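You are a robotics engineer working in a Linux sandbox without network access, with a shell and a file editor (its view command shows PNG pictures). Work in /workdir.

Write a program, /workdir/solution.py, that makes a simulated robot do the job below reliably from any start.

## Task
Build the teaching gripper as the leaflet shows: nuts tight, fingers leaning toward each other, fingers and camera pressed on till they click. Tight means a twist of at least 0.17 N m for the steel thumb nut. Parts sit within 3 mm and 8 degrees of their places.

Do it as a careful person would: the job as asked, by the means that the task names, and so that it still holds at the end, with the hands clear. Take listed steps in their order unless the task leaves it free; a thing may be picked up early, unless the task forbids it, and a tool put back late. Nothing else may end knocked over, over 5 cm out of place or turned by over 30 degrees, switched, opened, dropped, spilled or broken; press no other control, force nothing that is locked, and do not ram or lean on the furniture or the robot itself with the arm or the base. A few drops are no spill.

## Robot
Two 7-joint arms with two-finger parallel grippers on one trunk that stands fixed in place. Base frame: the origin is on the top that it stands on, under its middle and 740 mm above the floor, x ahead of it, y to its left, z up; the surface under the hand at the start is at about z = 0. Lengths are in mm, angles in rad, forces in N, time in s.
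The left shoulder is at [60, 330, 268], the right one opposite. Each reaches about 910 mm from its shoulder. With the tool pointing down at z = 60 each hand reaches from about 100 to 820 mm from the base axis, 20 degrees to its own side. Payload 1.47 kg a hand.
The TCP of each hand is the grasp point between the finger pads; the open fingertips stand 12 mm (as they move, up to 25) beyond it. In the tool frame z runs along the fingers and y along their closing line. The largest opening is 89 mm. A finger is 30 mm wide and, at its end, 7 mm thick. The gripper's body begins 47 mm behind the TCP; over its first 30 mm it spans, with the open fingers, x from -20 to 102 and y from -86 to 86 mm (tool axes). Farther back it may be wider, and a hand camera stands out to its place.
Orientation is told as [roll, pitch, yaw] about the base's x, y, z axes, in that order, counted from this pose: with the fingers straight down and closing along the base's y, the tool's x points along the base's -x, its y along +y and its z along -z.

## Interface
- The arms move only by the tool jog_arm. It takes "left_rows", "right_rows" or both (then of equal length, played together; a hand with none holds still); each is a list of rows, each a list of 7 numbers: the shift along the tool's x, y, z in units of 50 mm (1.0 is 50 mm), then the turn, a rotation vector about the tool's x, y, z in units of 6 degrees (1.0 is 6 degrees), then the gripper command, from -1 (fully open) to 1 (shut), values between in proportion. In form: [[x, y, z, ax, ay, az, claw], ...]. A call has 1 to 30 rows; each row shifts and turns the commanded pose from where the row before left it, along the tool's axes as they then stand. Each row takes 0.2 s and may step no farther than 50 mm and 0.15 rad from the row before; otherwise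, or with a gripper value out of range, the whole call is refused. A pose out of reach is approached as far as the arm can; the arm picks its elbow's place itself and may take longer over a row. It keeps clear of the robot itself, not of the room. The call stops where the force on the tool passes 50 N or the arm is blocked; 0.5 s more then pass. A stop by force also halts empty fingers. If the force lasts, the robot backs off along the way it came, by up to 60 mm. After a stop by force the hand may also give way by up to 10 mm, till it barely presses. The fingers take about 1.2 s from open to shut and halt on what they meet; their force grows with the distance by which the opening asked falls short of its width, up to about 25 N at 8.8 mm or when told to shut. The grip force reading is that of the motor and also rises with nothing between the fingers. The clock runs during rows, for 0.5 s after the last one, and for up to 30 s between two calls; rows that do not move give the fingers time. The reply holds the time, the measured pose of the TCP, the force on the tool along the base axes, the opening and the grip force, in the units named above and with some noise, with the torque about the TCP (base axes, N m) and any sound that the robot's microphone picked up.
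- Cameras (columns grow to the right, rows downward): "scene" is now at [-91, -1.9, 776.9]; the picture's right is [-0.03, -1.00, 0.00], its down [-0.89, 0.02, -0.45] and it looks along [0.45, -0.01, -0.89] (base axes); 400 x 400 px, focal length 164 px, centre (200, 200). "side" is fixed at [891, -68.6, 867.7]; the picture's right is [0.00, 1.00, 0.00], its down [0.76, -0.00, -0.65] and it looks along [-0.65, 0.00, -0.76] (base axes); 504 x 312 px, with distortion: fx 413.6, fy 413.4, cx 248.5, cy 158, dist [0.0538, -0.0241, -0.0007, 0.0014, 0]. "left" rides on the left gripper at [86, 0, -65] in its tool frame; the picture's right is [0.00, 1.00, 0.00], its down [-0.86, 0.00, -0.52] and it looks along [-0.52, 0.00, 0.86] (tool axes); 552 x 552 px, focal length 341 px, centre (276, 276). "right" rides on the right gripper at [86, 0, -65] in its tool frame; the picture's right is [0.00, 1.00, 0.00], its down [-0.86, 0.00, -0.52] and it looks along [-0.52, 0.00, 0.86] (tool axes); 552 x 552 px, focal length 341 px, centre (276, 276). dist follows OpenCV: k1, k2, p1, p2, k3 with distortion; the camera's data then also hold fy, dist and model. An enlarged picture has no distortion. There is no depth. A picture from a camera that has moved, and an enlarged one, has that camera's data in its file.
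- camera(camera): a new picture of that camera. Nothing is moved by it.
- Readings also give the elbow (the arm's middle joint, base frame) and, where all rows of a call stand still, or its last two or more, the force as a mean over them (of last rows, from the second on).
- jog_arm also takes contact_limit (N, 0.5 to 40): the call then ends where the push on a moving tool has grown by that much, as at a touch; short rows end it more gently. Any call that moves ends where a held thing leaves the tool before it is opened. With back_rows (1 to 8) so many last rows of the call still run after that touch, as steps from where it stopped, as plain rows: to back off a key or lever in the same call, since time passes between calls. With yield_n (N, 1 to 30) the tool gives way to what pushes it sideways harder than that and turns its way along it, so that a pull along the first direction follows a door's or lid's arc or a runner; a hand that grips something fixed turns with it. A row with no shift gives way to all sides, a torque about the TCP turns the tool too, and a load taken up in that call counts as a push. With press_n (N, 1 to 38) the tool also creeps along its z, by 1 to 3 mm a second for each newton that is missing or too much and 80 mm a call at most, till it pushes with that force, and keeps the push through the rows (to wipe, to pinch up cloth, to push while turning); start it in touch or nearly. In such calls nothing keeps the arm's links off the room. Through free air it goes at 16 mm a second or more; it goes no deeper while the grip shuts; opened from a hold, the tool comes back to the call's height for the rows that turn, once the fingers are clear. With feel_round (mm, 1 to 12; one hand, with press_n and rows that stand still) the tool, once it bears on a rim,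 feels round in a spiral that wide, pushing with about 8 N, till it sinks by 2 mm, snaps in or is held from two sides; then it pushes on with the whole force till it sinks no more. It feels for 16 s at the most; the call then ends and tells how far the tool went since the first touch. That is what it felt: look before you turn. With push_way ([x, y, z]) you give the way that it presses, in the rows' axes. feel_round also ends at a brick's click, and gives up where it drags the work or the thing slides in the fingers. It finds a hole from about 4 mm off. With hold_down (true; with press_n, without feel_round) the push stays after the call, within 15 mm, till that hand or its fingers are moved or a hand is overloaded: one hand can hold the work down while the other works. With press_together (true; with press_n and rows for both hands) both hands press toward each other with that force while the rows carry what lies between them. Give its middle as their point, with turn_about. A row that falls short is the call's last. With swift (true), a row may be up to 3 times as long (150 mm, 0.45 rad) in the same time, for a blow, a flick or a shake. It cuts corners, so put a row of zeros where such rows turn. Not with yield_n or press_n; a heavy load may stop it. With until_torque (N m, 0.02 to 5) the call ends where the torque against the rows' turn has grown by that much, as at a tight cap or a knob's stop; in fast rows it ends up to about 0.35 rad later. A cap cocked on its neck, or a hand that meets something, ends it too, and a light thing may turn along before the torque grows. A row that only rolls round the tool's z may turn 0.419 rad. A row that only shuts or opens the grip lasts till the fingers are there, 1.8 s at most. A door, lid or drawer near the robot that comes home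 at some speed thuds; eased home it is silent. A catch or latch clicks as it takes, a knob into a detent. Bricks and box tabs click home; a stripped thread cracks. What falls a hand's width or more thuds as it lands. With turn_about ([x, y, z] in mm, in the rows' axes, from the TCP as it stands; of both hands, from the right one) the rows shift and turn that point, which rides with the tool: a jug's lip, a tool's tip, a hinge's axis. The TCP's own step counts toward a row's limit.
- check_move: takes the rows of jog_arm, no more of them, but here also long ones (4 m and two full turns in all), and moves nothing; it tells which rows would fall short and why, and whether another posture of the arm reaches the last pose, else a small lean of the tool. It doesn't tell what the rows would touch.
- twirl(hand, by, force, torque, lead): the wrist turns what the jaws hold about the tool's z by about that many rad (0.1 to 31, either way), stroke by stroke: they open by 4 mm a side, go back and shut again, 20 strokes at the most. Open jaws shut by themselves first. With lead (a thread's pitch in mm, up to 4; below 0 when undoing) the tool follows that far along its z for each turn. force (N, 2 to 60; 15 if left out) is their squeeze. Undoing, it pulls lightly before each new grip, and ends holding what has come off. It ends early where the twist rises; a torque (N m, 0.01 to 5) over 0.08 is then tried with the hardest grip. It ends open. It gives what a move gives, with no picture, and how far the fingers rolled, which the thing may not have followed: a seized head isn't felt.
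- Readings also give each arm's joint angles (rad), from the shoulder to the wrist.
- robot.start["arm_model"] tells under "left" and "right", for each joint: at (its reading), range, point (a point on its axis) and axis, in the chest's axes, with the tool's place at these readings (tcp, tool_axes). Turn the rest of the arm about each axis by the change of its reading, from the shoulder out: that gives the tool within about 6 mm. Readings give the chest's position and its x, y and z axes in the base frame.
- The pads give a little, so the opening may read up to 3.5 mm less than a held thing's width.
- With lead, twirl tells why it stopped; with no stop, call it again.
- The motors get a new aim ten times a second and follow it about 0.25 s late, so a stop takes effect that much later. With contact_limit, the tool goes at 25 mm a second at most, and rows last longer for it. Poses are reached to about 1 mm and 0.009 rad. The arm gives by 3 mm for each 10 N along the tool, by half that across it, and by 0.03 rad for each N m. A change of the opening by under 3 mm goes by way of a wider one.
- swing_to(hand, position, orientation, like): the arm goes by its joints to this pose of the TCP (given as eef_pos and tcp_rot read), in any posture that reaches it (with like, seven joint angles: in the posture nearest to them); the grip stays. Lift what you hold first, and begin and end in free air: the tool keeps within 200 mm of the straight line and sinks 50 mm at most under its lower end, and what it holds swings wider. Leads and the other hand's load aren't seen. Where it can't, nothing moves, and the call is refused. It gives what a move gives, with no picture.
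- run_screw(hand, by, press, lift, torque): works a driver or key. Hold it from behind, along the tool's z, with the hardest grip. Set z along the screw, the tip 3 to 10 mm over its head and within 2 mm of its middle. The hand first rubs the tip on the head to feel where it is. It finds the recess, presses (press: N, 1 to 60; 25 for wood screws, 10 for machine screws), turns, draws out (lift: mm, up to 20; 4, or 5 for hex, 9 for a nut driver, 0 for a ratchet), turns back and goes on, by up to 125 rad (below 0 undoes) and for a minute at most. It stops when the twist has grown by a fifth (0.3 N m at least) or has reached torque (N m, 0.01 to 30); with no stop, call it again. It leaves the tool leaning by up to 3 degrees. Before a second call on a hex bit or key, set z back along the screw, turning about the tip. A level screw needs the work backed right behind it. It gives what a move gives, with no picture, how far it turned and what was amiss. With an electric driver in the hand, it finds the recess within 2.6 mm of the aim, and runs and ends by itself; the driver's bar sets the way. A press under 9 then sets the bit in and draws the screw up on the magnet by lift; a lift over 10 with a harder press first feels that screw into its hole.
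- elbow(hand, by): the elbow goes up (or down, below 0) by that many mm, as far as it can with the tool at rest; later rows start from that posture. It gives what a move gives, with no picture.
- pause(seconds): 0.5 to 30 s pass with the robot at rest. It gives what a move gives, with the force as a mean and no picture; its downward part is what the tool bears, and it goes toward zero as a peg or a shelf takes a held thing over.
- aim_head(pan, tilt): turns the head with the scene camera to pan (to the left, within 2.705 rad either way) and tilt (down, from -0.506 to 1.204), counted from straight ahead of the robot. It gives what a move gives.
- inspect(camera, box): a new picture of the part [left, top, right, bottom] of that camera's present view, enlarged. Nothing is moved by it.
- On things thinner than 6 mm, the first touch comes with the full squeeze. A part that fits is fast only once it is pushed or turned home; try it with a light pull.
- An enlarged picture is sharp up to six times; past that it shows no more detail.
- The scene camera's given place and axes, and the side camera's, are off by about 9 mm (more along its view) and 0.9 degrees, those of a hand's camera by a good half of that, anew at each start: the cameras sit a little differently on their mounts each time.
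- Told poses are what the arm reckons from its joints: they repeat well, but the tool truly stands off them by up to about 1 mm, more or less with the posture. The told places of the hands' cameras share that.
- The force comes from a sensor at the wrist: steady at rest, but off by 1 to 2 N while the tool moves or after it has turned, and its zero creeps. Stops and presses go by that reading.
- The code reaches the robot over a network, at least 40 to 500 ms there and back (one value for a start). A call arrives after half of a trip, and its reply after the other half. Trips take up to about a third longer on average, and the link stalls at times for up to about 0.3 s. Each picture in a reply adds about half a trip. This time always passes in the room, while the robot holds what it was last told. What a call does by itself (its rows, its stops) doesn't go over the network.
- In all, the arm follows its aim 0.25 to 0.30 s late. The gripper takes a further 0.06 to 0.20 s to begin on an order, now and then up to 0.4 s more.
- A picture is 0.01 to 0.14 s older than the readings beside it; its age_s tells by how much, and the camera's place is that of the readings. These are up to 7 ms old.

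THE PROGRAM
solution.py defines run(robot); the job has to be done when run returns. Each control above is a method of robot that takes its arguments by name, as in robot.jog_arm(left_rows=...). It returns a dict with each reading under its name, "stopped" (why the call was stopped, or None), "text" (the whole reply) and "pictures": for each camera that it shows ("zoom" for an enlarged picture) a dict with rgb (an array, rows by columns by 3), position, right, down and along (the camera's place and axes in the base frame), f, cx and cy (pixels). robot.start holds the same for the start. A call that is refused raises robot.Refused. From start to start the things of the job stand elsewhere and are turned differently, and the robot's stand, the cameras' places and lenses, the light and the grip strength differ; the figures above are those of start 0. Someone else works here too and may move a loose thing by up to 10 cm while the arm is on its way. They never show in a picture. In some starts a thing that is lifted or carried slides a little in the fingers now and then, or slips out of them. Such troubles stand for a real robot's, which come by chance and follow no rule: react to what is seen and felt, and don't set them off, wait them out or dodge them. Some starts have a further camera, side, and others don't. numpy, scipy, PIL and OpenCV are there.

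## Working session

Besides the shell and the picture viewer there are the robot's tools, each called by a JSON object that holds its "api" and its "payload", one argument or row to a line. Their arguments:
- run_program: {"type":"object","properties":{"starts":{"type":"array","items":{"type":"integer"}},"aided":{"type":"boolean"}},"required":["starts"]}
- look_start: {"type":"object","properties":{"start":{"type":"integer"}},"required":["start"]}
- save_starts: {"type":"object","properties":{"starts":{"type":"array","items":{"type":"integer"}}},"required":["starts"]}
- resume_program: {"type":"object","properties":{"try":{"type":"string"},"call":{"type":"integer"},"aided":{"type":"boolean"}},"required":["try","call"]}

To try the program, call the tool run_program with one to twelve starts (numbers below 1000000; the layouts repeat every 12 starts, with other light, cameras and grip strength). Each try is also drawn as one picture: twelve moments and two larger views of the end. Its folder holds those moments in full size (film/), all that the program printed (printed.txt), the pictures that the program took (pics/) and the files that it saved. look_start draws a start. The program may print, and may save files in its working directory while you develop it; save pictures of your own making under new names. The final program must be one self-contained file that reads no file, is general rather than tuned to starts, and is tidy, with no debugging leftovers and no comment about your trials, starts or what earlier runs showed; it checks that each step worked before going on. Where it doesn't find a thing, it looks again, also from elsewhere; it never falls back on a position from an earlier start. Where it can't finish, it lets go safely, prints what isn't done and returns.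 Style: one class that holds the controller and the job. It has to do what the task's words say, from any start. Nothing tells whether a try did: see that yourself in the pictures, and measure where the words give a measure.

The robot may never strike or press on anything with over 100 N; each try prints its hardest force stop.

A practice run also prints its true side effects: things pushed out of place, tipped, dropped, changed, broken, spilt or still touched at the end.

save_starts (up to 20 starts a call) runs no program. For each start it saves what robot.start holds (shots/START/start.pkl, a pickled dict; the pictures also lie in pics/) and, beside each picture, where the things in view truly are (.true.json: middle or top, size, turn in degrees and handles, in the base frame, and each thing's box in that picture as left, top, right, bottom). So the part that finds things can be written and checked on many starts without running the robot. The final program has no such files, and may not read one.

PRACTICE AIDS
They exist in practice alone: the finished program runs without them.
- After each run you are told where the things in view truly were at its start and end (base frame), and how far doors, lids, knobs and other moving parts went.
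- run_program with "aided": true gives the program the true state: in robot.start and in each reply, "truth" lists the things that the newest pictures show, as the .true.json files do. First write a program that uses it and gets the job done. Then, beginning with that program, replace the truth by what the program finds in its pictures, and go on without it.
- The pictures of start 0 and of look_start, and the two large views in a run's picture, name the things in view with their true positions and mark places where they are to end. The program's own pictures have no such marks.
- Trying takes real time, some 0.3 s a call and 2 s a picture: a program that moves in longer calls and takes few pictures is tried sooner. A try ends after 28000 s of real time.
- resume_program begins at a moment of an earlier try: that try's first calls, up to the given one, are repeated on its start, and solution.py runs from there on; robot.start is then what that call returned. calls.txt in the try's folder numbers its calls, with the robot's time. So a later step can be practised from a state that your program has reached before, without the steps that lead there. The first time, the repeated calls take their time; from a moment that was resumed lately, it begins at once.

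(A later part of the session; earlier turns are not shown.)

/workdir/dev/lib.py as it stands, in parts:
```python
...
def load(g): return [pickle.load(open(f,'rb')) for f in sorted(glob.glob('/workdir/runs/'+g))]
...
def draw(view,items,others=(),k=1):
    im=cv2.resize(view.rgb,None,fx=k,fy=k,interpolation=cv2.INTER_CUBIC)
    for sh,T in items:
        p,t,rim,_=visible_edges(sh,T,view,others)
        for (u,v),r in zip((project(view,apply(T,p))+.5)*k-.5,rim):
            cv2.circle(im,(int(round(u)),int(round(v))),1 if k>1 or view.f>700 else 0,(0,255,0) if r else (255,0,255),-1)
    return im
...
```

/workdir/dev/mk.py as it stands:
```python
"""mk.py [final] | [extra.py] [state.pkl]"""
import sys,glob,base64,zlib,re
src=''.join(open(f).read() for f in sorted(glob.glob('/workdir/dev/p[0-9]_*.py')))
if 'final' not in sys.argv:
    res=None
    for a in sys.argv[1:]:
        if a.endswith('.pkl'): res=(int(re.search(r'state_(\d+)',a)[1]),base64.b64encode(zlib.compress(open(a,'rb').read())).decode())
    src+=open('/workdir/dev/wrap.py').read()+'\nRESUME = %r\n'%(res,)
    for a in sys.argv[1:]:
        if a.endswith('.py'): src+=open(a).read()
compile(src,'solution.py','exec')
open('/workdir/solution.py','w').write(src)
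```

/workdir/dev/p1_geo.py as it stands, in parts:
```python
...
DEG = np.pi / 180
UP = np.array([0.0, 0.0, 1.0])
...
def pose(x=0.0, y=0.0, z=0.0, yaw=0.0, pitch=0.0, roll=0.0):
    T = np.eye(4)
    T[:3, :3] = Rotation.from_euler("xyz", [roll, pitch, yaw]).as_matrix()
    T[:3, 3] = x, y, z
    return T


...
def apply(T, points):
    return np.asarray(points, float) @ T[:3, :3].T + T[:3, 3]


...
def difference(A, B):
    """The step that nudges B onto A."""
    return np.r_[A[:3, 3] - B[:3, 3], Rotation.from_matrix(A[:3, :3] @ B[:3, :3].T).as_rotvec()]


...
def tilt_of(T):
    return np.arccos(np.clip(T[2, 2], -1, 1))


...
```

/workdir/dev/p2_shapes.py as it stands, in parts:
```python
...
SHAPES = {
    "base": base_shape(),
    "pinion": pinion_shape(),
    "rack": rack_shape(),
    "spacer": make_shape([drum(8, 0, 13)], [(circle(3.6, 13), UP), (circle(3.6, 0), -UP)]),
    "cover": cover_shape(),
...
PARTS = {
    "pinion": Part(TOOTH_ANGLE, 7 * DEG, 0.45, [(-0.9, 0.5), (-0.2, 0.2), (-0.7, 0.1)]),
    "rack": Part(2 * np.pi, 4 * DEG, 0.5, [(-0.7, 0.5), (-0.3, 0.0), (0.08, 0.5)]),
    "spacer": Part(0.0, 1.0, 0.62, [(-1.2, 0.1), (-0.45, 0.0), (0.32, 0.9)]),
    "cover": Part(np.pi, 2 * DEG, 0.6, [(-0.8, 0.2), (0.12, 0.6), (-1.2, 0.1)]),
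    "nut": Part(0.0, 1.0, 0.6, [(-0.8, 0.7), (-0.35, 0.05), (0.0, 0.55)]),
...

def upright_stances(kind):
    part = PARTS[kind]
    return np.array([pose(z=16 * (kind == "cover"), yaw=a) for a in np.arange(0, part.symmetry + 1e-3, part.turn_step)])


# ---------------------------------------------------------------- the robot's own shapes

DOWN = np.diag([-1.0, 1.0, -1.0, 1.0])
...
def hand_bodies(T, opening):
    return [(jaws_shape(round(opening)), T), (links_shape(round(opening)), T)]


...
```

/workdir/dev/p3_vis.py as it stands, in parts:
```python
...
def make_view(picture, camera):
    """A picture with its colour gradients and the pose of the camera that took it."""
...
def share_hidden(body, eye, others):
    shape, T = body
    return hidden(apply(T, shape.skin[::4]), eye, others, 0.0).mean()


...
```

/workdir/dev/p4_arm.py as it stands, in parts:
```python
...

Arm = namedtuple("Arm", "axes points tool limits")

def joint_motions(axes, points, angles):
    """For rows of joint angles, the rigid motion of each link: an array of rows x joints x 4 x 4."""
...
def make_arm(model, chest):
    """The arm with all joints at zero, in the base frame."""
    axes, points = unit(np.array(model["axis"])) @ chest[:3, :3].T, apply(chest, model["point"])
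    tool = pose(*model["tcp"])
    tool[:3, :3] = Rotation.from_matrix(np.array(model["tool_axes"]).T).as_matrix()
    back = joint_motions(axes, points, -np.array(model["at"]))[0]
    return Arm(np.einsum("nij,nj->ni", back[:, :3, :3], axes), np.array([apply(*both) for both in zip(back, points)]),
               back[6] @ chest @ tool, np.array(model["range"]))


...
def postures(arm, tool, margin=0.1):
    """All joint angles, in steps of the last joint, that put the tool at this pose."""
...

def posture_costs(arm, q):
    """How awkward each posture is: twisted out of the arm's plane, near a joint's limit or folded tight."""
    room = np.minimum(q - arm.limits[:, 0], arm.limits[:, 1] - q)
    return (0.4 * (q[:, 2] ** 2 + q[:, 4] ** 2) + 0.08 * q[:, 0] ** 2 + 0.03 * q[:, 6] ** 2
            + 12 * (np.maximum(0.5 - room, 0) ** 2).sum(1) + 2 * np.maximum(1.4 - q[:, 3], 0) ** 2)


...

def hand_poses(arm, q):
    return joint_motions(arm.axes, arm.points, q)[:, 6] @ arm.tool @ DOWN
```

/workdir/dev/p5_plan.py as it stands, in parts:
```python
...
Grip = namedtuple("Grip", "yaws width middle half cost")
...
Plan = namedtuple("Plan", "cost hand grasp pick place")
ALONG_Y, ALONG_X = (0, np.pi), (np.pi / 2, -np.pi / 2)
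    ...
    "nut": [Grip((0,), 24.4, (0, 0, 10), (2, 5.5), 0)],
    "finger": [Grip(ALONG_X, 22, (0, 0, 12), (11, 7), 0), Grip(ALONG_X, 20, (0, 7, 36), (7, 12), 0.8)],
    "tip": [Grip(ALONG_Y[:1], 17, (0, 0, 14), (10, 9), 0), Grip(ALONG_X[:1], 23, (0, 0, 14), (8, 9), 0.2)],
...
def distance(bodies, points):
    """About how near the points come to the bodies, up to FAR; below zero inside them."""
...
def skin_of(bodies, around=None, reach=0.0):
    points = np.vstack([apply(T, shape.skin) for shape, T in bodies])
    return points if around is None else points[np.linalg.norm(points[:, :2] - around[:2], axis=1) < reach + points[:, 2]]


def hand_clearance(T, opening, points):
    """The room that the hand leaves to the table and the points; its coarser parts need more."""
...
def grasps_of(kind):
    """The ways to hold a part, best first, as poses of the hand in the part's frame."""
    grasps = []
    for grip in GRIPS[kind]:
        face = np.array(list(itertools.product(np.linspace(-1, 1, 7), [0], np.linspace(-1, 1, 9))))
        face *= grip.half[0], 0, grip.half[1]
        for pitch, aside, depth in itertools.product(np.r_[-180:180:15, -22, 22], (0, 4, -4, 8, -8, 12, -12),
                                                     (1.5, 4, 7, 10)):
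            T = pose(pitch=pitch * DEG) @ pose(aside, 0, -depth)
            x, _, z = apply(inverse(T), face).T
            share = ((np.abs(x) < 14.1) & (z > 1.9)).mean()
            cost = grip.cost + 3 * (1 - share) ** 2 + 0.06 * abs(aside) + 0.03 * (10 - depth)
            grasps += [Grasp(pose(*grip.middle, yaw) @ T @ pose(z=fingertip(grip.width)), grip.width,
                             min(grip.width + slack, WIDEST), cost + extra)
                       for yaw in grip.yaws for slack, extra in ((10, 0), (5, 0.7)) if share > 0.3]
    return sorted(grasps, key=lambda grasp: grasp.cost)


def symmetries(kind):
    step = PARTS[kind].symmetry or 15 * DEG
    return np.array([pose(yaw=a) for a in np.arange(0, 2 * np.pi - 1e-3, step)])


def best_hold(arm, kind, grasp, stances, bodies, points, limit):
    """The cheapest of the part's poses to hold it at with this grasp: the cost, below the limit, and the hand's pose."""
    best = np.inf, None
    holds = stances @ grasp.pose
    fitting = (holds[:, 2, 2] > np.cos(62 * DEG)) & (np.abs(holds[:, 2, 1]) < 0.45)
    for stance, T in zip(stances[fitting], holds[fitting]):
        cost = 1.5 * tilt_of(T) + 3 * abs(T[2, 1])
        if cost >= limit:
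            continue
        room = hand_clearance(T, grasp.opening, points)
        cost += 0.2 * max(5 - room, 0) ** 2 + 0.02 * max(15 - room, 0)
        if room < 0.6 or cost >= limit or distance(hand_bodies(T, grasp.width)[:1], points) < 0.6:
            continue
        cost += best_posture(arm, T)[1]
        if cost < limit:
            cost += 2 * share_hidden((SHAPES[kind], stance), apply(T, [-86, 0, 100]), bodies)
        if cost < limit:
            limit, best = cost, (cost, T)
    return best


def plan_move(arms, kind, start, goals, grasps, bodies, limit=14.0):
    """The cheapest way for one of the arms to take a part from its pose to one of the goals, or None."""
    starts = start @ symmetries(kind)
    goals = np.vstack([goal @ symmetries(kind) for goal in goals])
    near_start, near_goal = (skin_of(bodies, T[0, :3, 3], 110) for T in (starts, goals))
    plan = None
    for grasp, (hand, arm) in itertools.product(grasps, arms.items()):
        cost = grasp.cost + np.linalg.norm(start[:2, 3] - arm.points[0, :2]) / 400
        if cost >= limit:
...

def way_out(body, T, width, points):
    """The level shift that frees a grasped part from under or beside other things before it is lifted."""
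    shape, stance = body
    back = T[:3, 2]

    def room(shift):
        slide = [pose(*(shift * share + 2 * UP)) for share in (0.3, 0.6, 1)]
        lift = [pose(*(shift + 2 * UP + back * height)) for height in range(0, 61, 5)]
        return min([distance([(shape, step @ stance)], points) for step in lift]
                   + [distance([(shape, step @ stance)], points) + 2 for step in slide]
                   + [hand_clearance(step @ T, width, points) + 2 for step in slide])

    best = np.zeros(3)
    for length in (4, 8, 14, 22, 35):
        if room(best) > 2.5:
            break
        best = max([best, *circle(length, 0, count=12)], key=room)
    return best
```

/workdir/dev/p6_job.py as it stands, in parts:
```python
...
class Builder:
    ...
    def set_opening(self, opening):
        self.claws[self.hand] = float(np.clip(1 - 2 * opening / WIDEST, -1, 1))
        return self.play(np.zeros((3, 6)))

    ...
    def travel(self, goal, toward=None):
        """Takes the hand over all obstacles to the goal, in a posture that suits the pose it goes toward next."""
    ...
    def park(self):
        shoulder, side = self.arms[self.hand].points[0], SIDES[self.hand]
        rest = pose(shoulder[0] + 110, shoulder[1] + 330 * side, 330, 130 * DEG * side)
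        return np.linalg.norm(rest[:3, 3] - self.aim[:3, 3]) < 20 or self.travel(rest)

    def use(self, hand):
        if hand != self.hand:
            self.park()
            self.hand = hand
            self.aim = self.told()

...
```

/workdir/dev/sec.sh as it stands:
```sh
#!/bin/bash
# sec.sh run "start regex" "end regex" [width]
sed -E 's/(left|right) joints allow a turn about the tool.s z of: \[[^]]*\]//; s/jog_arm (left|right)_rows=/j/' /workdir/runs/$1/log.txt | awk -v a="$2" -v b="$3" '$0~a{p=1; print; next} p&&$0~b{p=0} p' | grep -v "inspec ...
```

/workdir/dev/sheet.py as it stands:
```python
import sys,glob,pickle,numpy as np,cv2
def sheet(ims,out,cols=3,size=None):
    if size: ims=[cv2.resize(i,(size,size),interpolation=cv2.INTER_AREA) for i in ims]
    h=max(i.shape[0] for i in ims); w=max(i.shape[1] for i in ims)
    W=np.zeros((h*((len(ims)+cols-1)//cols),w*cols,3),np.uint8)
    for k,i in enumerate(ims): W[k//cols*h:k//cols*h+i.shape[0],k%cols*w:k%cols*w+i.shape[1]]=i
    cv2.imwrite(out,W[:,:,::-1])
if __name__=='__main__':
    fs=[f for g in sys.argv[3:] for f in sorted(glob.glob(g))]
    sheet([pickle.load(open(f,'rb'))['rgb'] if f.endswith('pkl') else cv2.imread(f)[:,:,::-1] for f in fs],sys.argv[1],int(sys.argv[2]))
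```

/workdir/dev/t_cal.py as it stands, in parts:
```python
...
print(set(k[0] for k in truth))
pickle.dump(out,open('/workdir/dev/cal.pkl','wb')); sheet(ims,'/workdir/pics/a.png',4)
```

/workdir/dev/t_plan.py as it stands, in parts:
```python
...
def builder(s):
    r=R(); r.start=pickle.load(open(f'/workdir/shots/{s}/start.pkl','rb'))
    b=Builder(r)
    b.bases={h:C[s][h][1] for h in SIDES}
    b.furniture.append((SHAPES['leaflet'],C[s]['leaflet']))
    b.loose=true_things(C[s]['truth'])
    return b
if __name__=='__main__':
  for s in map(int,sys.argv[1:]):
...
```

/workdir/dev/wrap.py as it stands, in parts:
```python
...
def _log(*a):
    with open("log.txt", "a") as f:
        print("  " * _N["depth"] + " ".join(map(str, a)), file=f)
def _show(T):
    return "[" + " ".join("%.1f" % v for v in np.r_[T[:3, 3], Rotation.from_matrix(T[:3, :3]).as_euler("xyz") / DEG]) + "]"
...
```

```bash
cd /workdir/dev; cat > x_chk.py <<'E'
def MAIN(b):
    b.use("right"); b.park(); b.use("left")
    out=[]
    def chk(tag,*goals):
        rows,T=[],b.aim
        for g in goals:
            m=difference(g,T); ax=(T@DOWN)[:3,:3]
            rows.append([*map(float,np.r_[m[:3]@ax/50,m[3:]@ax/(6*DEG)]),b.claws[b.hand]]); T=g
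        try: r=b.robot._r.check_move(**{b.hand+"_rows":rows}); t=r["text"]
        except b.robot.Refused as e: t="REF "+str(e); r={}
        _log("CHK",tag,_show(goals[-1]),t.replace("\n"," | "), list(r) if not out else ""); out.append(1)
    b.set_opening(30)
    for yaw in (0,45,90,135,180,-90):
        if not b.travel(pose(330,0,200,yaw*DEG)): continue
        for pitch in (0,-20):
            P=lambda x,y,z=30: pose(x,y,z,yaw*DEG,pitch*DEG)
            chk("pole",P(300,0),P(0,0))
            chk("colx",P(360,-330),P(60,-330))
            chk("cold",P(272,-118),P(60,-330))
            chk("own",P(360,330),P(60,330))
E
python mk.py x_chk.py
```

```text
(no output)
```

{"api": "run_program", "payload": {
  "starts": [6],
  "aided": true
}}

```text
start 6: the program ran to its end; ended at 30 s after 57 calls; force stops 0; side effects: none; picture: runs/010_start6/film.png
truly, at the start (base frame, mm): brass pinion middle [166.0, 142.0, 6.0], turned -101.0 degrees; toothed rack middle [168.0, 297.0, 20.0], turned -75.0 degrees; toothed rack middle [289.0, 293.0, 20.0], turned -77.0 degrees; spacer middle [125.0, -85.0, 7.0], turned -61.0 degrees; spacer middle [224.0, -178.0, 7.0], turned -115.0 degrees; spacer middle [286.0, -114.0, 7.0], turned -77.0 degrees; spacer middle [264.0, -187.0, 7.0], turned -86.0 degrees; slotted cover middle [406.0, -328.0, 19.0], turned -83.0 degrees; rubber tip middle [228.0, -58.0, 12.0], turned -82.0 degrees; rubber tip middle [217.0, 82.0, 12.0], turned -106.0 degrees; steel thumb nut middle [124.0, -159.0, 8.0], turned -96.0 degrees; steel thumb nut middle [140.0, -211.0, 8.0], turned -118.0 degrees; steel thumb nut middle [326.0, -166.0, 8.0], turned -118.0 degrees; steel thumb nut middle [284.0, -316.0, 8.0], turned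 -71.0 degrees; gripper finger middle [444.0, 175.0, 34.0], turned -115.0 degrees; gripper finger middle [501.0, 266.0, 34.0], turned -59.0 degrees
truly, at the end (base frame, mm): brass pinion middle [166.0, 142.0, 6.0], turned -101.0 degrees; toothed rack middle [168.0, 297.0, 20.0], turned -75.0 degrees; toothed rack middle [289.0, 293.0, 20.0], turned -77.0 degrees; spacer middle [125.0, -85.0, 7.0], turned -61.0 degrees; spacer middle [224.0, -178.0, 7.0], turned -115.0 degrees; spacer middle [286.0, -114.0, 7.0], turned -77.0 degrees; spacer middle [264.0, -187.0, 7.0], turned -86.0 degrees; slotted cover middle [406.0, -328.0, 19.0], turned -83.0 degrees; rubber tip middle [228.0, -58.0, 12.0], turned -82.0 degrees; rubber tip middle [217.0, 82.0, 12.0], turned -106.0 degrees; steel thumb nut middle [124.0, -159.0, 8.0], turned -96.0 degrees; steel thumb nut middle [140.0, -211.0, 8.0], turned -118.0 degrees; steel thumb nut middle [326.0, -166.0, 8.0], turned -118.0 degrees; steel thumb nut middle [284.0, -316.0, 8.0], turned -71.0 degrees; gripper finger middle [444.0, 175.0, 34.0], turned -115.0 degrees; gripper finger middle [501.0, 266.0, 34.0], turned -59.0 degrees
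built 0 t 28.8 calls 9 cpu 1
```

```bash
cd /workdir; grep CHK runs/010_start6/log.txt | head -6 | cut -c1-900
```

```text
CHK pole [0.0 0.0 30.0 0.0 0.0 0.0] left hand would fall short: row 2 (row 2: the arm would meet the robot's body; short by 124.0 mm and 0.0 rad; no clear posture reaches the last pose from here) ['stopped', 'text', 'left hand would fall short', 'truth', 'pictures']
CHK colx [60.0 -330.0 30.0 0.0 0.0 0.0] left hand would fall short: row 2 (row 2: the arm would meet the other arm; short by 194.0 mm and 0.0 rad; no clear posture reaches the last pose from here) 
CHK cold [60.0 -330.0 30.0 0.0 0.0 0.0] left hand would fall short: row 2 (row 2: the arm would meet the other arm; short by 180.0 mm and 0.0 rad; no clear posture reaches the last pose from here) 
CHK own [60.0 330.0 30.0 0.0 0.0 0.0] left hand would fall short: row 2 (row 2: the arm would meet the robot's body; short by 196.0 mm and 0.0 rad; no clear posture reaches the last pose from here) 
CHK pole [0.0 0.0 30.0 0.0 -20.0 0.0] left hand would fall short: row 2 (row 2: the arm would meet the robot's body; short by 166.0 mm and 0.0 rad; no clear posture reaches the last pose from here) 
CHK colx [60.0 -330.0 30.0 0.0 -20.0 0.0] left hand would fall short: row 2 (row 2: the arm would meet the other arm; short by 263.0 mm and 0.0 rad; no clear posture reaches the last pose from here) 
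```

```bash
cd /workdir; grep CHK runs/010_start6/log.txt | sed -E "s/left hand would fall short//; s/the arm would meet//g; s/no clear posture reaches the last pose from here//; s/CHK ([a-z]*) \[[^ ]* [^ ]* [^ ]* [^ ]* /\1 [/; s/ mm and//g; s/short by//g; s/row //g" | cut -c1-110 | sort -s -k1,1
```

```text
cold [0.0 0.0] : 2 (2:  the other arm;  180.0 0.0 rad; ) 
cold [-20.0 0.0] : 2 (2:  the other arm;  217.0 0.0 rad; ) 
cold [0.0 45.0] : 2 (2:  the other arm;  180.0 0.0 rad; ) 
cold [-20.0 45.0] : 2 (2:  the other arm;  267.0 0.0 rad; ) 
cold [0.0 90.0] : 2 (2:  the other arm;  180.0 0.0 rad; ) 
cold [-20.0 90.0] : 2 (2:  the other arm;  220.0 0.0 rad; ) 
cold [0.0 135.0] : 2 (2:  the other arm;  180.0 0.0 rad; ) 
cold [-20.0 135.0] : 2 (2:  the other arm;  159.0 0.0 rad; ) 
cold [0.0 180.0] : 2 (2:  the other arm;  180.0 0.0 rad; ) 
cold [-20.0 180.0] : 2 (2:  the other arm;  111.0 0.0 rad; ) 
cold [0.0 -90.0] : 2 (2:  the other arm;  180.0 0.0 rad; ) 
cold [-20.0 -90.0] : 2 (2:  the robot's body;  103.0 0.0 rad; ) 
colx [0.0 0.0] : 2 (2:  the other arm;  194.0 0.0 rad; ) 
colx [-20.0 0.0] : 2 (2:  the other arm;  263.0 0.0 rad; ) 
colx [0.0 45.0] : 2 (2:  the other arm;  181.0 0.0 rad; ) 
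colx [-20.0 45.0] : 1, 2 (1: the arm is stretched;  36.0 0.035 rad; ) 
colx [0.0 90.0] : 2 (2:  the other arm;  170.0 0.0 rad; ) 
colx [-20.0 90.0] : 1, 2 (1: the arm is stretched;  78.0 0.07 rad; ) 
colx [0.0 135.0] : 2 (2:  the other arm;  175.0 0.0 rad; ) 
colx [-20.0 135.0] : 1, 2 (1: the arm is stretched;  82.0 0.07 rad; ) 
colx [0.0 180.0] : 2 (2:  the other arm;  180.0 0.0 rad; ) 
colx [-20.0 180.0] : 1, 2 (1: the arm is stretched;  44.0 0.035 rad; ) 
colx [0.0 -90.0] : 2 (2:  the other arm;  180.0 0.0 rad; ) 
colx [-20.0 -90.0] : 2 (2:  the other arm;  155.0 0.0 rad; ) 
own [0.0 0.0] : 2 (2:  the robot's body;  196.0 0.0 rad; ) 
own [-20.0 0.0] : 2 (2:  the robot's body;  216.0 0.0 rad; ) 
own [0.0 45.0] : 2 (2:  the robot's body;  197.0 0.0 rad; ) 
own [-20.0 45.0] : 2 (2:  the robot's body;  230.0 0.0 rad; ) 
own [0.0 90.0] : 2 (2: joint 4 at its end (1 is at the shoulder);  180.0 0.0 rad; ) 
own [-20.0 90.0] : 2 (2: joint 4 at its end (1 is at the shoulder);  160.0 0.0 rad; ) 
own [0.0 135.0] : 2 (2:  the robot's body;  197.0 0.0 rad; ) 
own [-20.0 135.0] : 2 (2:  the robot's body;  111.0 0.0 rad; ) 
own [0.0 180.0] : 2 (2:  the robot's body;  196.0 0.0 rad; ) 
own [-20.0 180.0] : 2 (2:  the robot's body;  99.0 0.0 rad; ) 
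own [0.0 -90.0] : 2 (2: joint 4 at its end (1 is at the shoulder);  180.0 0.0 rad; ) 
own [-20.0 -90.0] : 2 (2:  the robot's body;  176.0 0.0 rad; ) 
pole [0.0 0.0] : 2 (2:  the robot's body;  124.0 0.0 rad; ) ['stopped', 'text', 'left hand would fall short', 
pole [-20.0 0.0] : 2 (2:  the robot's body;  166.0 0.0 rad; ) 
pole [0.0 45.0] : 2 (2:  the robot's body;  84.0 0.0 rad; ) 
pole [-20.0 45.0] : 2 (2:  the robot's body;  102.0 0.0 rad; ) 
pole [0.0 90.0] : 2 (2:  the robot's body;  100.0 0.0 rad; ) 
pole [-20.0 90.0] : 2 (2:  the robot's body;  99.0 0.0 rad; ) 
pole [0.0 135.0] : 2 (2:  the robot's body;  84.0 0.0 rad; ) 
pole [-20.0 135.0] : 2 (2:  the robot's body;  81.0 0.0 rad; ) 
pole [0.0 180.0] : 2 (2:  the robot's body;  71.0 0.0 rad; ) 
pole [-20.0 180.0] : 2 (2:  the robot's body;  69.0 0.0 rad; ) 
pole [0.0 -90.0] : 2 (2:  the robot's body;  100.0 0.0 rad; ) 
pole [-20.0 -90.0] : 2 (2:  the robot's body;  99.0 0.0 rad; ) 
```

```bash
cd /workdir/dev; cat > fv.py <<'E'
"""fv.py run n1 n2 ... : overlay of logged fits"""
from lib import *
def getfit(run,n):
    d=pickle.load(open(glob.glob(f'/workdir/runs/{run}/fit_{int(n):03d}_*')[0],'rb'))
    v=make_view(dict(rgb=cv2.imdecode(d['png'],1),f=d['f'],cx=d['centre'][0]+.5,cy=d['centre'][1]+.5),d['camera'])
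    inhand=np.allclose(d['camera'],d['mount'])
    d['all']=[(SHAPES[k],P) for k,P in d['others']]+hand_bodies(np.eye(4) if inhand else d['hand'],d['opening'])
    return d,v
if __name__=='__main__':
    ims=[]; run=None
    for a in sys.argv[1:]:
        if '_' in a: run=a; continue
        d,v=getfit(run,a)
        im=draw(v,[(SHAPES[d['kind']],d['fit'])],d['all'])
        cv2.putText(im,f'{a} {d["kind"]}',(5,25),0,.9,(255,255,0),2); ims.append(im)
    sheet(ims,'/workdir/pics/a.png',min(4,len(ims)),int(os.environ.get('S',340)))
E
python fv.py 009_start6 17 19 24 29 26 14 16 44 46 59 60 61; dev=1; ./sec.sh 009_start6 ">pick .spacer" "<pick" 130 | grep -v ">pick" | head -12
```

```text
#207 swing_to like=[1.12, 0.08, 0.3, 2.41, -0.04, 0.65, -0.05] t281 [124.7, -85.7, 82.6] [-0.2 -0.1 94.3] F[0.9, 0.1, -0.9] M[0.0,
#208 j3 t284 [125.1, -85.3, 82.6] [-0.2 -0.1 94.3] F[0.92, -0.39, -1.19] M[0.05, 0.15, 0.02] op 25.8 gf 0.0  NEWKEYS {"left joints
truth [('spacer', [125.0, -85.0, 7.0], -61.0, 0)]
FIT17 pick spacer Fit([125.2 -85.0 -1.0 0.0 0.0 -0.3] sc 0.95 seen 1.00 n 95) moved [ 0.11  0.46 -0.8 ] [ 0.02  0.02 -4.55]
FIT18 pick spacer Fit([125.1 -85.2 -0.7 0.1 0.0 1.7] sc 0.92 seen 1.00 n 191) moved [ 0.08  0.25 -0.47] [ 0.03  0.02 -2.51]
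#210 j2 t285 [125.1, -85.1, 67.3] [ 0.3 -0.1 91.9] F[1.2, -0.3, -1.2] M[0.04, 0.21, 0.02] op 25.8 gf 0.1 
#211 j10 contact_limit=8 t288 [124.9, -85.5, 28.0] [ 0.3 -0.1 91.9] F[-0.1, -0.1, -0.1] M[0.01, -0.03, 0.0] op 25.8 gf 0.0 
#212 j3 t290 [124.9, -85.5, 28.0] [ 0.3 -0.1 91.4] F[0.0, 0.05, 0.1] M[-0.01, -0.03, 0.0] op 15.3 gf 24.7 
#213 j7 t292 [124.7, -85.3, 89.3] [ 0.3 -0.1 91.4] F[0.1, 0.2, 0.1] M[-0.03, 0.01, 0.0] op 15.3 gf 24.8 
#229 swing_to like=[0.98, 0.45, 0.24, 1.9, -0.14, 0.81, -0.3] t333 [263.6, -179.3, 82.4] [-0.1 -0.1 89. ] F[-0.2, 0.5, 0.3] M[-0.0
#230 j3 t334 [263.5, -179.5, 82.8] [-0.2  0.  89. ] F[-0.33, 0.2, 0.4] M[-0.07, -0.09, 0.0] op 25.8 gf 0.0 
truth [('spacer', [224.0, -178.0, 7.0], -115.0, 0), ('spacer', [264.0, -187.0, 7.0], -86.0, 0)]
```

View /workdir/pics/a.png

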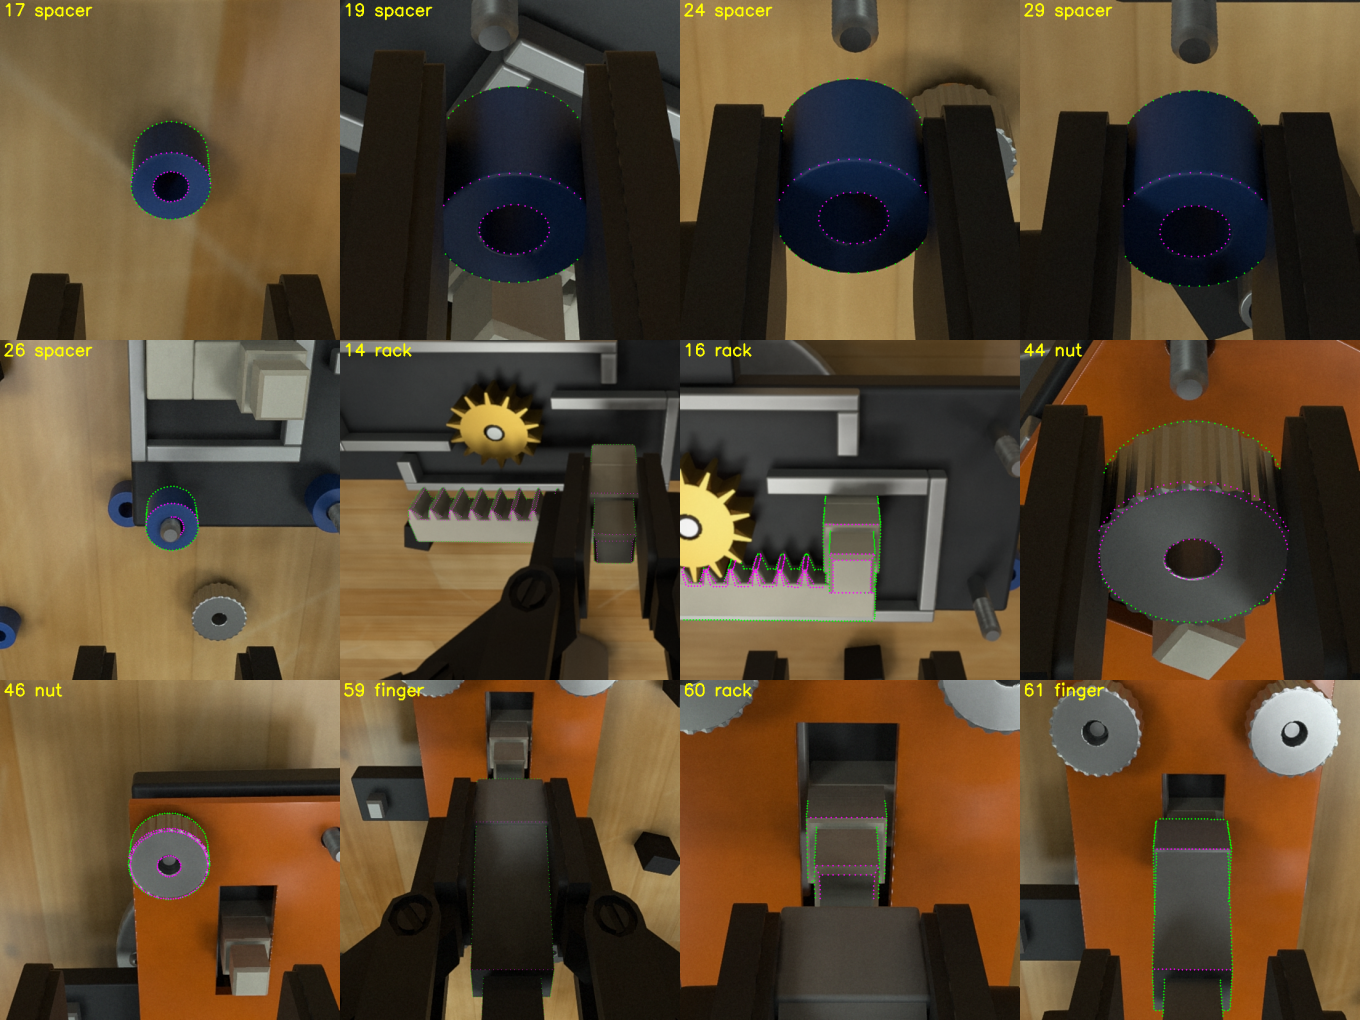

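```bash
cd /workdir/dev; python - <<'E'
s=open('p4_arm.py').read()
s=s.replace('''Arm = namedtuple("Arm", "axes points tool limits")''','''# barred lists the poses of the hand that the arm turned out not to reach.
Arm = namedtuple("Arm", "axes points tool limits barred")''')
s=s.replace('''np.array(model["range"]))''','''np.array(model["range"]), [])''')
a=s.index('def posture_costs'); b=s.index('def hand_poses')
s=s[:a]+'''def body_room(arm, q):
    """For each posture, how far the wrist and forearm keep from both shoulders and from the head's pole."""
    motions = joint_motions(arm.axes, arm.points, q)
    elbow, wrist = ((motions[:, 3] @ np.r_[arm.points[i], 1])[:, :3] for i in (3, 4))
    flange = (motions[:, 6] @ arm.tool @ [0, 0, -235, 1])[:, :3]
    balls = np.array([flange, wrist, 0.7 * wrist + 0.3 * elbow, 0.4 * wrist + 0.6 * elbow])
    x, y, z = arm.points[0]
    rooms = [np.linalg.norm(balls - arm.points[0], axis=2) - 72, np.linalg.norm(balls[..., :2], axis=2) - 35,
             np.hypot(np.maximum(np.linalg.norm(balls[..., :2] - [x, -y], axis=2) - 70, 0), balls[..., 2] - z) - 70]
    return np.min(rooms, axis=(0, 1)) - 52


def posture_costs(arm, q):
    """How awkward each posture is: twisted out of the arm's plane, near a joint's limit or folded tight."""
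    room = np.minimum(q - arm.limits[:, 0], arm.limits[:, 1] - q)
    return (0.4 * (q[:, 2] ** 2 + q[:, 4] ** 2) + 0.08 * q[:, 0] ** 2 + 0.03 * q[:, 6] ** 2
            + 8 * (np.maximum(0.5 - room, 0) ** 2).sum(1) + 2 * np.maximum(1.4 - q[:, 3], 0) ** 2)


def best_posture(arm, T, near=None):
    """The easiest posture for a pose of the hand, or the one nearest to given angles, and its cost."""
    q = postures(arm, T @ DOWN)
    room = body_room(arm, q) if len(q) else np.zeros(0)
    q, room = q[room > 0], room[room > 0]
    if not len(q):
        return None, np.inf
    if near is None:
        misses = [difference(T, barred) / np.repeat([70, 1.2], 3) for barred in arm.barred]
        costs = posture_costs(arm, q) + np.maximum(1.5 - room / 30, 0) ** 2 + sum(5 * np.exp(-m @ m) for m in misses)
    else:
        costs = ((q - near) ** 2).sum(1)
    return q[costs.argmin()], costs.min()


'''+s[b:]
open('p4_arm.py','w').write(s)
E
cat > t.py <<'E'
from t_plan import *
b=builder(0)
print(b.arms['right'].limits.T)
for h,x,y in (('right',149,-348),('right',160,-353),('right',180,-333),('right',195,-359),('left',168,297),('right',124,-159),('left',124,-159),('left',100,-42),('right',100,-42),('right',85,-94),('right',252,-395),('left',252,-395)):
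    arm=b.arms[h]; out=np.arctan2(y-arm.points[0,1],x-60)
    line=''
    for p in (0,-15,-22,-30,-45):
        q,c=best_posture(arm,pose(x,y,8,out+np.pi,p*DEG)@pose(z=20))
        line+=' | %d: '%p+('-' if q is None else '%.1f room %.0f q3,5 %.1f %.1f'%(c,body_room(arm,q)[0],q[2],q[4]))
    print(h,x,y,line)
t=time.time()
for i in range(100): best_posture(arm,pose(300,0,50))
print((time.time()-t)*10,'ms')
E
python t.py
```

```text
[[-3.054 -2.025 -3.054 -0.052 -3.054 -1.658 -3.054]
 [ 3.054  2.059  3.054  3.159  3.054  3.107  3.054]]
right 149 -348  | 0: - | -15: 3.9 room 33 q3,5 -1.5 2.1 | -22: 3.2 room 57 q3,5 -1.5 -2.0 | -30: 2.3 room 39 q3,5 -1.6 -1.1 | -45: 0.3 room 67 q3,5 0.0 -0.0
right 160 -353  | 0: - | -15: 3.6 room 42 q3,5 -1.5 2.0 | -22: 3.1 room 69 q3,5 -1.5 -2.1 | -30: 1.8 room 21 q3,5 -0.0 -0.0 | -45: 0.2 room 77 q3,5 0.0 -0.0
right 180 -333  | 0: - | -15: 3.3 room 53 q3,5 -1.6 -2.0 | -22: 2.6 room 34 q3,5 -1.5 -1.2 | -30: 0.9 room 35 q3,5 -0.0 -0.0 | -45: 0.1 room 91 q3,5 0.0 -0.0
right 195 -359  | 0: 4.8 room 14 q3,5 -1.1 2.2 | -15: 3.0 room 70 q3,5 -1.6 -2.0 | -22: 1.9 room 19 q3,5 -0.1 -0.1 | -30: 0.5 room 50 q3,5 -0.0 -0.0 | -45: 0.0 room 106 q3,5 0.0 -0.0
left 168 297  | 0: - | -15: 3.3 room 48 q3,5 1.6 2.0 | -22: 2.8 room 28 q3,5 1.5 1.2 | -30: 1.2 room 29 q3,5 -0.0 0.0 | -45: 0.1 room 86 q3,5 0.0 0.0
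right 124 -159  | 0: 2.9 room 43 q3,5 1.5 -1.7 | -15: 1.4 room 29 q3,5 0.3 0.1 | -22: 0.5 room 56 q3,5 0.3 0.1 | -30: 0.2 room 86 q3,5 -0.0 -0.0 | -45: 0.1 room 91 q3,5 0.2 -0.1
left 124 -159  | 0: - | -15: - | -22: - | -30: - | -45: -
left 100 -42  | 0: 0.9 room 21 q3,5 0.7 -0.2 | -15: 0.4 room 34 q3,5 0.6 -0.3 | -22: 1.6 room 9 q3,5 0.2 -0.1 | -30: - | -45: -
right 100 -42  | 0: 1.2 room 21 q3,5 0.2 0.1 | -15: 0.7 room 23 q3,5 -0.0 -0.0 | -22: 0.6 room 33 q3,5 0.9 -0.3 | -30: 0.3 room 36 q3,5 0.6 -0.2 | -45: 0.3 room 34 q3,5 0.3 -0.1
right 85 -94  | 0: 2.1 room 31 q3,5 1.2 1.0 | -15: 1.8 room 9 q3,5 0.4 0.1 | -22: 1.7 room 8 q3,5 0.0 -0.0 | -30: 1.2 room 16 q3,5 0.7 -0.1 | -45: 0.3 room 38 q3,5 0.7 -0.3
right 252 -395  | 0: 2.8 room 61 q3,5 -1.5 1.8 | -15: 0.6 room 45 q3,5 -0.0 -0.0 | -22: 0.2 room 72 q3,5 -0.0 -0.0 | -30: 0.0 room 104 q3,5 0.0 -0.0 | -45: 0.0 room 139 q3,5 0.0 -0.0
left 252 -395  | 0: - | -15: - | -22: - | -30: - | -45: -
2.5333428382873535 ms
```

```bash
cd /workdir/dev; python - <<'E'
s=open('p2_shapes.py').read()
a=s.index('def upright_stances'); b=s.index('# ---------------------------------------------------------------- the robot')
s=s[:a]+'''def symmetries(kind):
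    step = PARTS[kind].symmetry or 15 * DEG
    return np.array([pose(yaw=a) for a in np.arange(0, 2 * np.pi - 1e-3, step)])


def upright_stances(kind):
    part = PARTS[kind]
    return np.array([pose(z=z, yaw=a) for a in np.arange(0, part.symmetry + 1e-3, part.turn_step)
                     for z in ((0, 16) if kind == "cover" else (0,))])


@functools.lru_cache(maxsize=None)
def ways_to_lie(kind):
    """The poses, other than upright, in which a part can rest on a level plane with its middle over the origin."""
    shape = SHAPES[kind]
    sides, centre = ConvexHull(shape.corners).equations, shape.skin.mean(0)
    heights = -(sides[:, :3] @ centre + sides[:, 3])
    taken, ways = [-UP] + [UP] * (kind in ("pinion", "spacer", "cover")), []
    for side, height in sorted(zip(sides, heights), key=lambda pair: pair[1]):
        stable = (sides[:, :3] @ (centre + height * side[:3]) + sides[:, 3]).max() < 0.05 and height < 25
        if stable and (symmetries(kind)[:, :3, :3] @ side[:3] @ np.transpose(taken)).max() < np.cos(9 * DEG):
            T = pose(z=shape.radii.max() - side[3])
            T[:3, :3] = Rotation.align_vectors([-UP], [side[:3]])[0].as_matrix()
            taken.append(side[:3])
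            ways.append(pose(*-apply(T, shape.middle)[:2]) @ T)
    return ways


def all_stances(kind):
    turns = np.arange(0, 2 * np.pi, min(PARTS[kind].turn_step, 12 * DEG))
    return np.array([*upright_stances(kind), *[pose(yaw=a) @ T for T in ways_to_lie(kind) for a in turns]])


'''+s[b:]
open('p2_shapes.py','w').write(s)

s=open('p5_plan.py').read()
a=s.index('def symmetries'); b=s.index('def way_out')
s=s[:a]+'''def hold_finder(arm, kind, poses, bodies):
    """A function that gives the cheapest way for the arm to hold a part at one of the poses with a given grasp."""
    stances = np.vstack([T @ symmetries(kind) for T in poses])
    points, awkward = skin_of(bodies, stances[0, :3, 3], 110), {}

    def best_hold(grasp, limit):
        holds, best = stances @ grasp.pose, (np.inf, None)
        key = grasp.pose[:3, :3].tobytes()
        if key not in awkward:
            fitting = np.flatnonzero((holds[:, 2, 2] > np.cos(68 * DEG)) & (np.abs(holds[:, 2, 1]) < 0.6))
            awkward[key] = sorted(
                (1.5 * tilt_of(holds[i]) + 4 * abs(holds[i, 2, 1]) + best_posture(arm, holds[i])[1]
                 + 2 * share_hidden((SHAPES[kind], stances[i]), apply(holds[i], [-86, 0, 100]), bodies), i)
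                for i in fitting)
        for cost, i in awkward[key]:
            if cost >= limit:
                break
            room = hand_clearance(holds[i], grasp.opening, points)
            cost += 0.2 * max(5 - room, 0) ** 2 + 0.02 * max(15 - room, 0)
            if room > 0.6 and cost < limit and distance(hand_bodies(holds[i], grasp.width)[:1], points) > 0.6:
                limit, best = cost - 0.1, (cost, holds[i])
        return best

    return best_hold


def plan_move(arms, kind, start, goals, bodies, limit):
    """The cheapest way for one of the arms to take a part from its pose to one of the goals, or None."""
    finders = {hand: [hold_finder(arm, kind, poses, bodies) for poses in ([start], goals)] for hand, arm in arms.items()}
    plan = None
    for grasp, (hand, (at_start, at_goal)) in itertools.product(grasps_of(kind), finders.items()):
        cost = grasp.cost + np.linalg.norm(start[:2, 3] - arms[hand].points[0, :2]) / 400
        pick_cost, pick = at_start(grasp, limit - cost)
        if pick is None:
            continue
        place_cost, place = at_goal(grasp, limit - cost - pick_cost)
        if place is not None and distance(hand_bodies(grasp.pose, grasp.width + 3), SHAPES[kind].skin) > 0:
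            plan = Plan(cost + pick_cost + place_cost, hand, grasp, pick, place)
            limit = plan.cost - 0.3
    return plan


'''+s[b:]
s=s.replace('''Grip(ALONG_X, 20, (0, 7, 36), (7, 12), 0.8)],''','''Grip(ALONG_X, 20, (0, 7, 36), (7, 12), 0.8),
               Grip(ALONG_Y, 24, (0, 0, 10), (10, 9), 1), Grip(ALONG_Y, 8, (0, 13, 59), (7, 8), 2)],''')
s=s.replace('(1.5, 4, 7, 10)','(1, 4, 7, 10)')
open('p5_plan.py','w').write(s)
E
cat > t.py <<'E'
from lib import *
for k in PARTS: print(k,len(all_stances(k)),[(-T[2,:3]).round(2).tolist() for T in ways_to_lie(k)])
E
python t.py
```

```text
pinion 108 [[0.97, -0.22, -0.0], [1.0, -0.0, -0.0]]
rack 361 [[-0.71, -0.0, 0.71], [0.95, 0.31, -0.0], [-1.0, -0.0, -0.0]]
spacer 31 [[-0.98, 0.2, -0.0]]
cover 182 []
nut 91 [[0.0, -0.0, 1.0], [0.23, -0.67, -0.71], [0.32, -0.95, -0.0]]
finger 181 [[1.0, -0.0, 0.01], [-1.0, -0.0, 0.01], [-0.0, -0.92, 0.4], [-0.0, 0.99, -0.17]]
tip 106 [[-0.0, 1.0, -0.0], [1.0, -0.0, -0.0], [0.0, -0.0, 1.0]]
camera 341 [[1.0, -0.0, -0.0], [0.0, -0.0, 1.0], [-0.0, 0.58, 0.82], [0.15, 0.49, 0.86], [0.32, 0.39, 0.86], [-0.15, 0.49, 0.86], [-0.32, 0.39, 0.86], [-0.0, 1.0, -0.0]]
```

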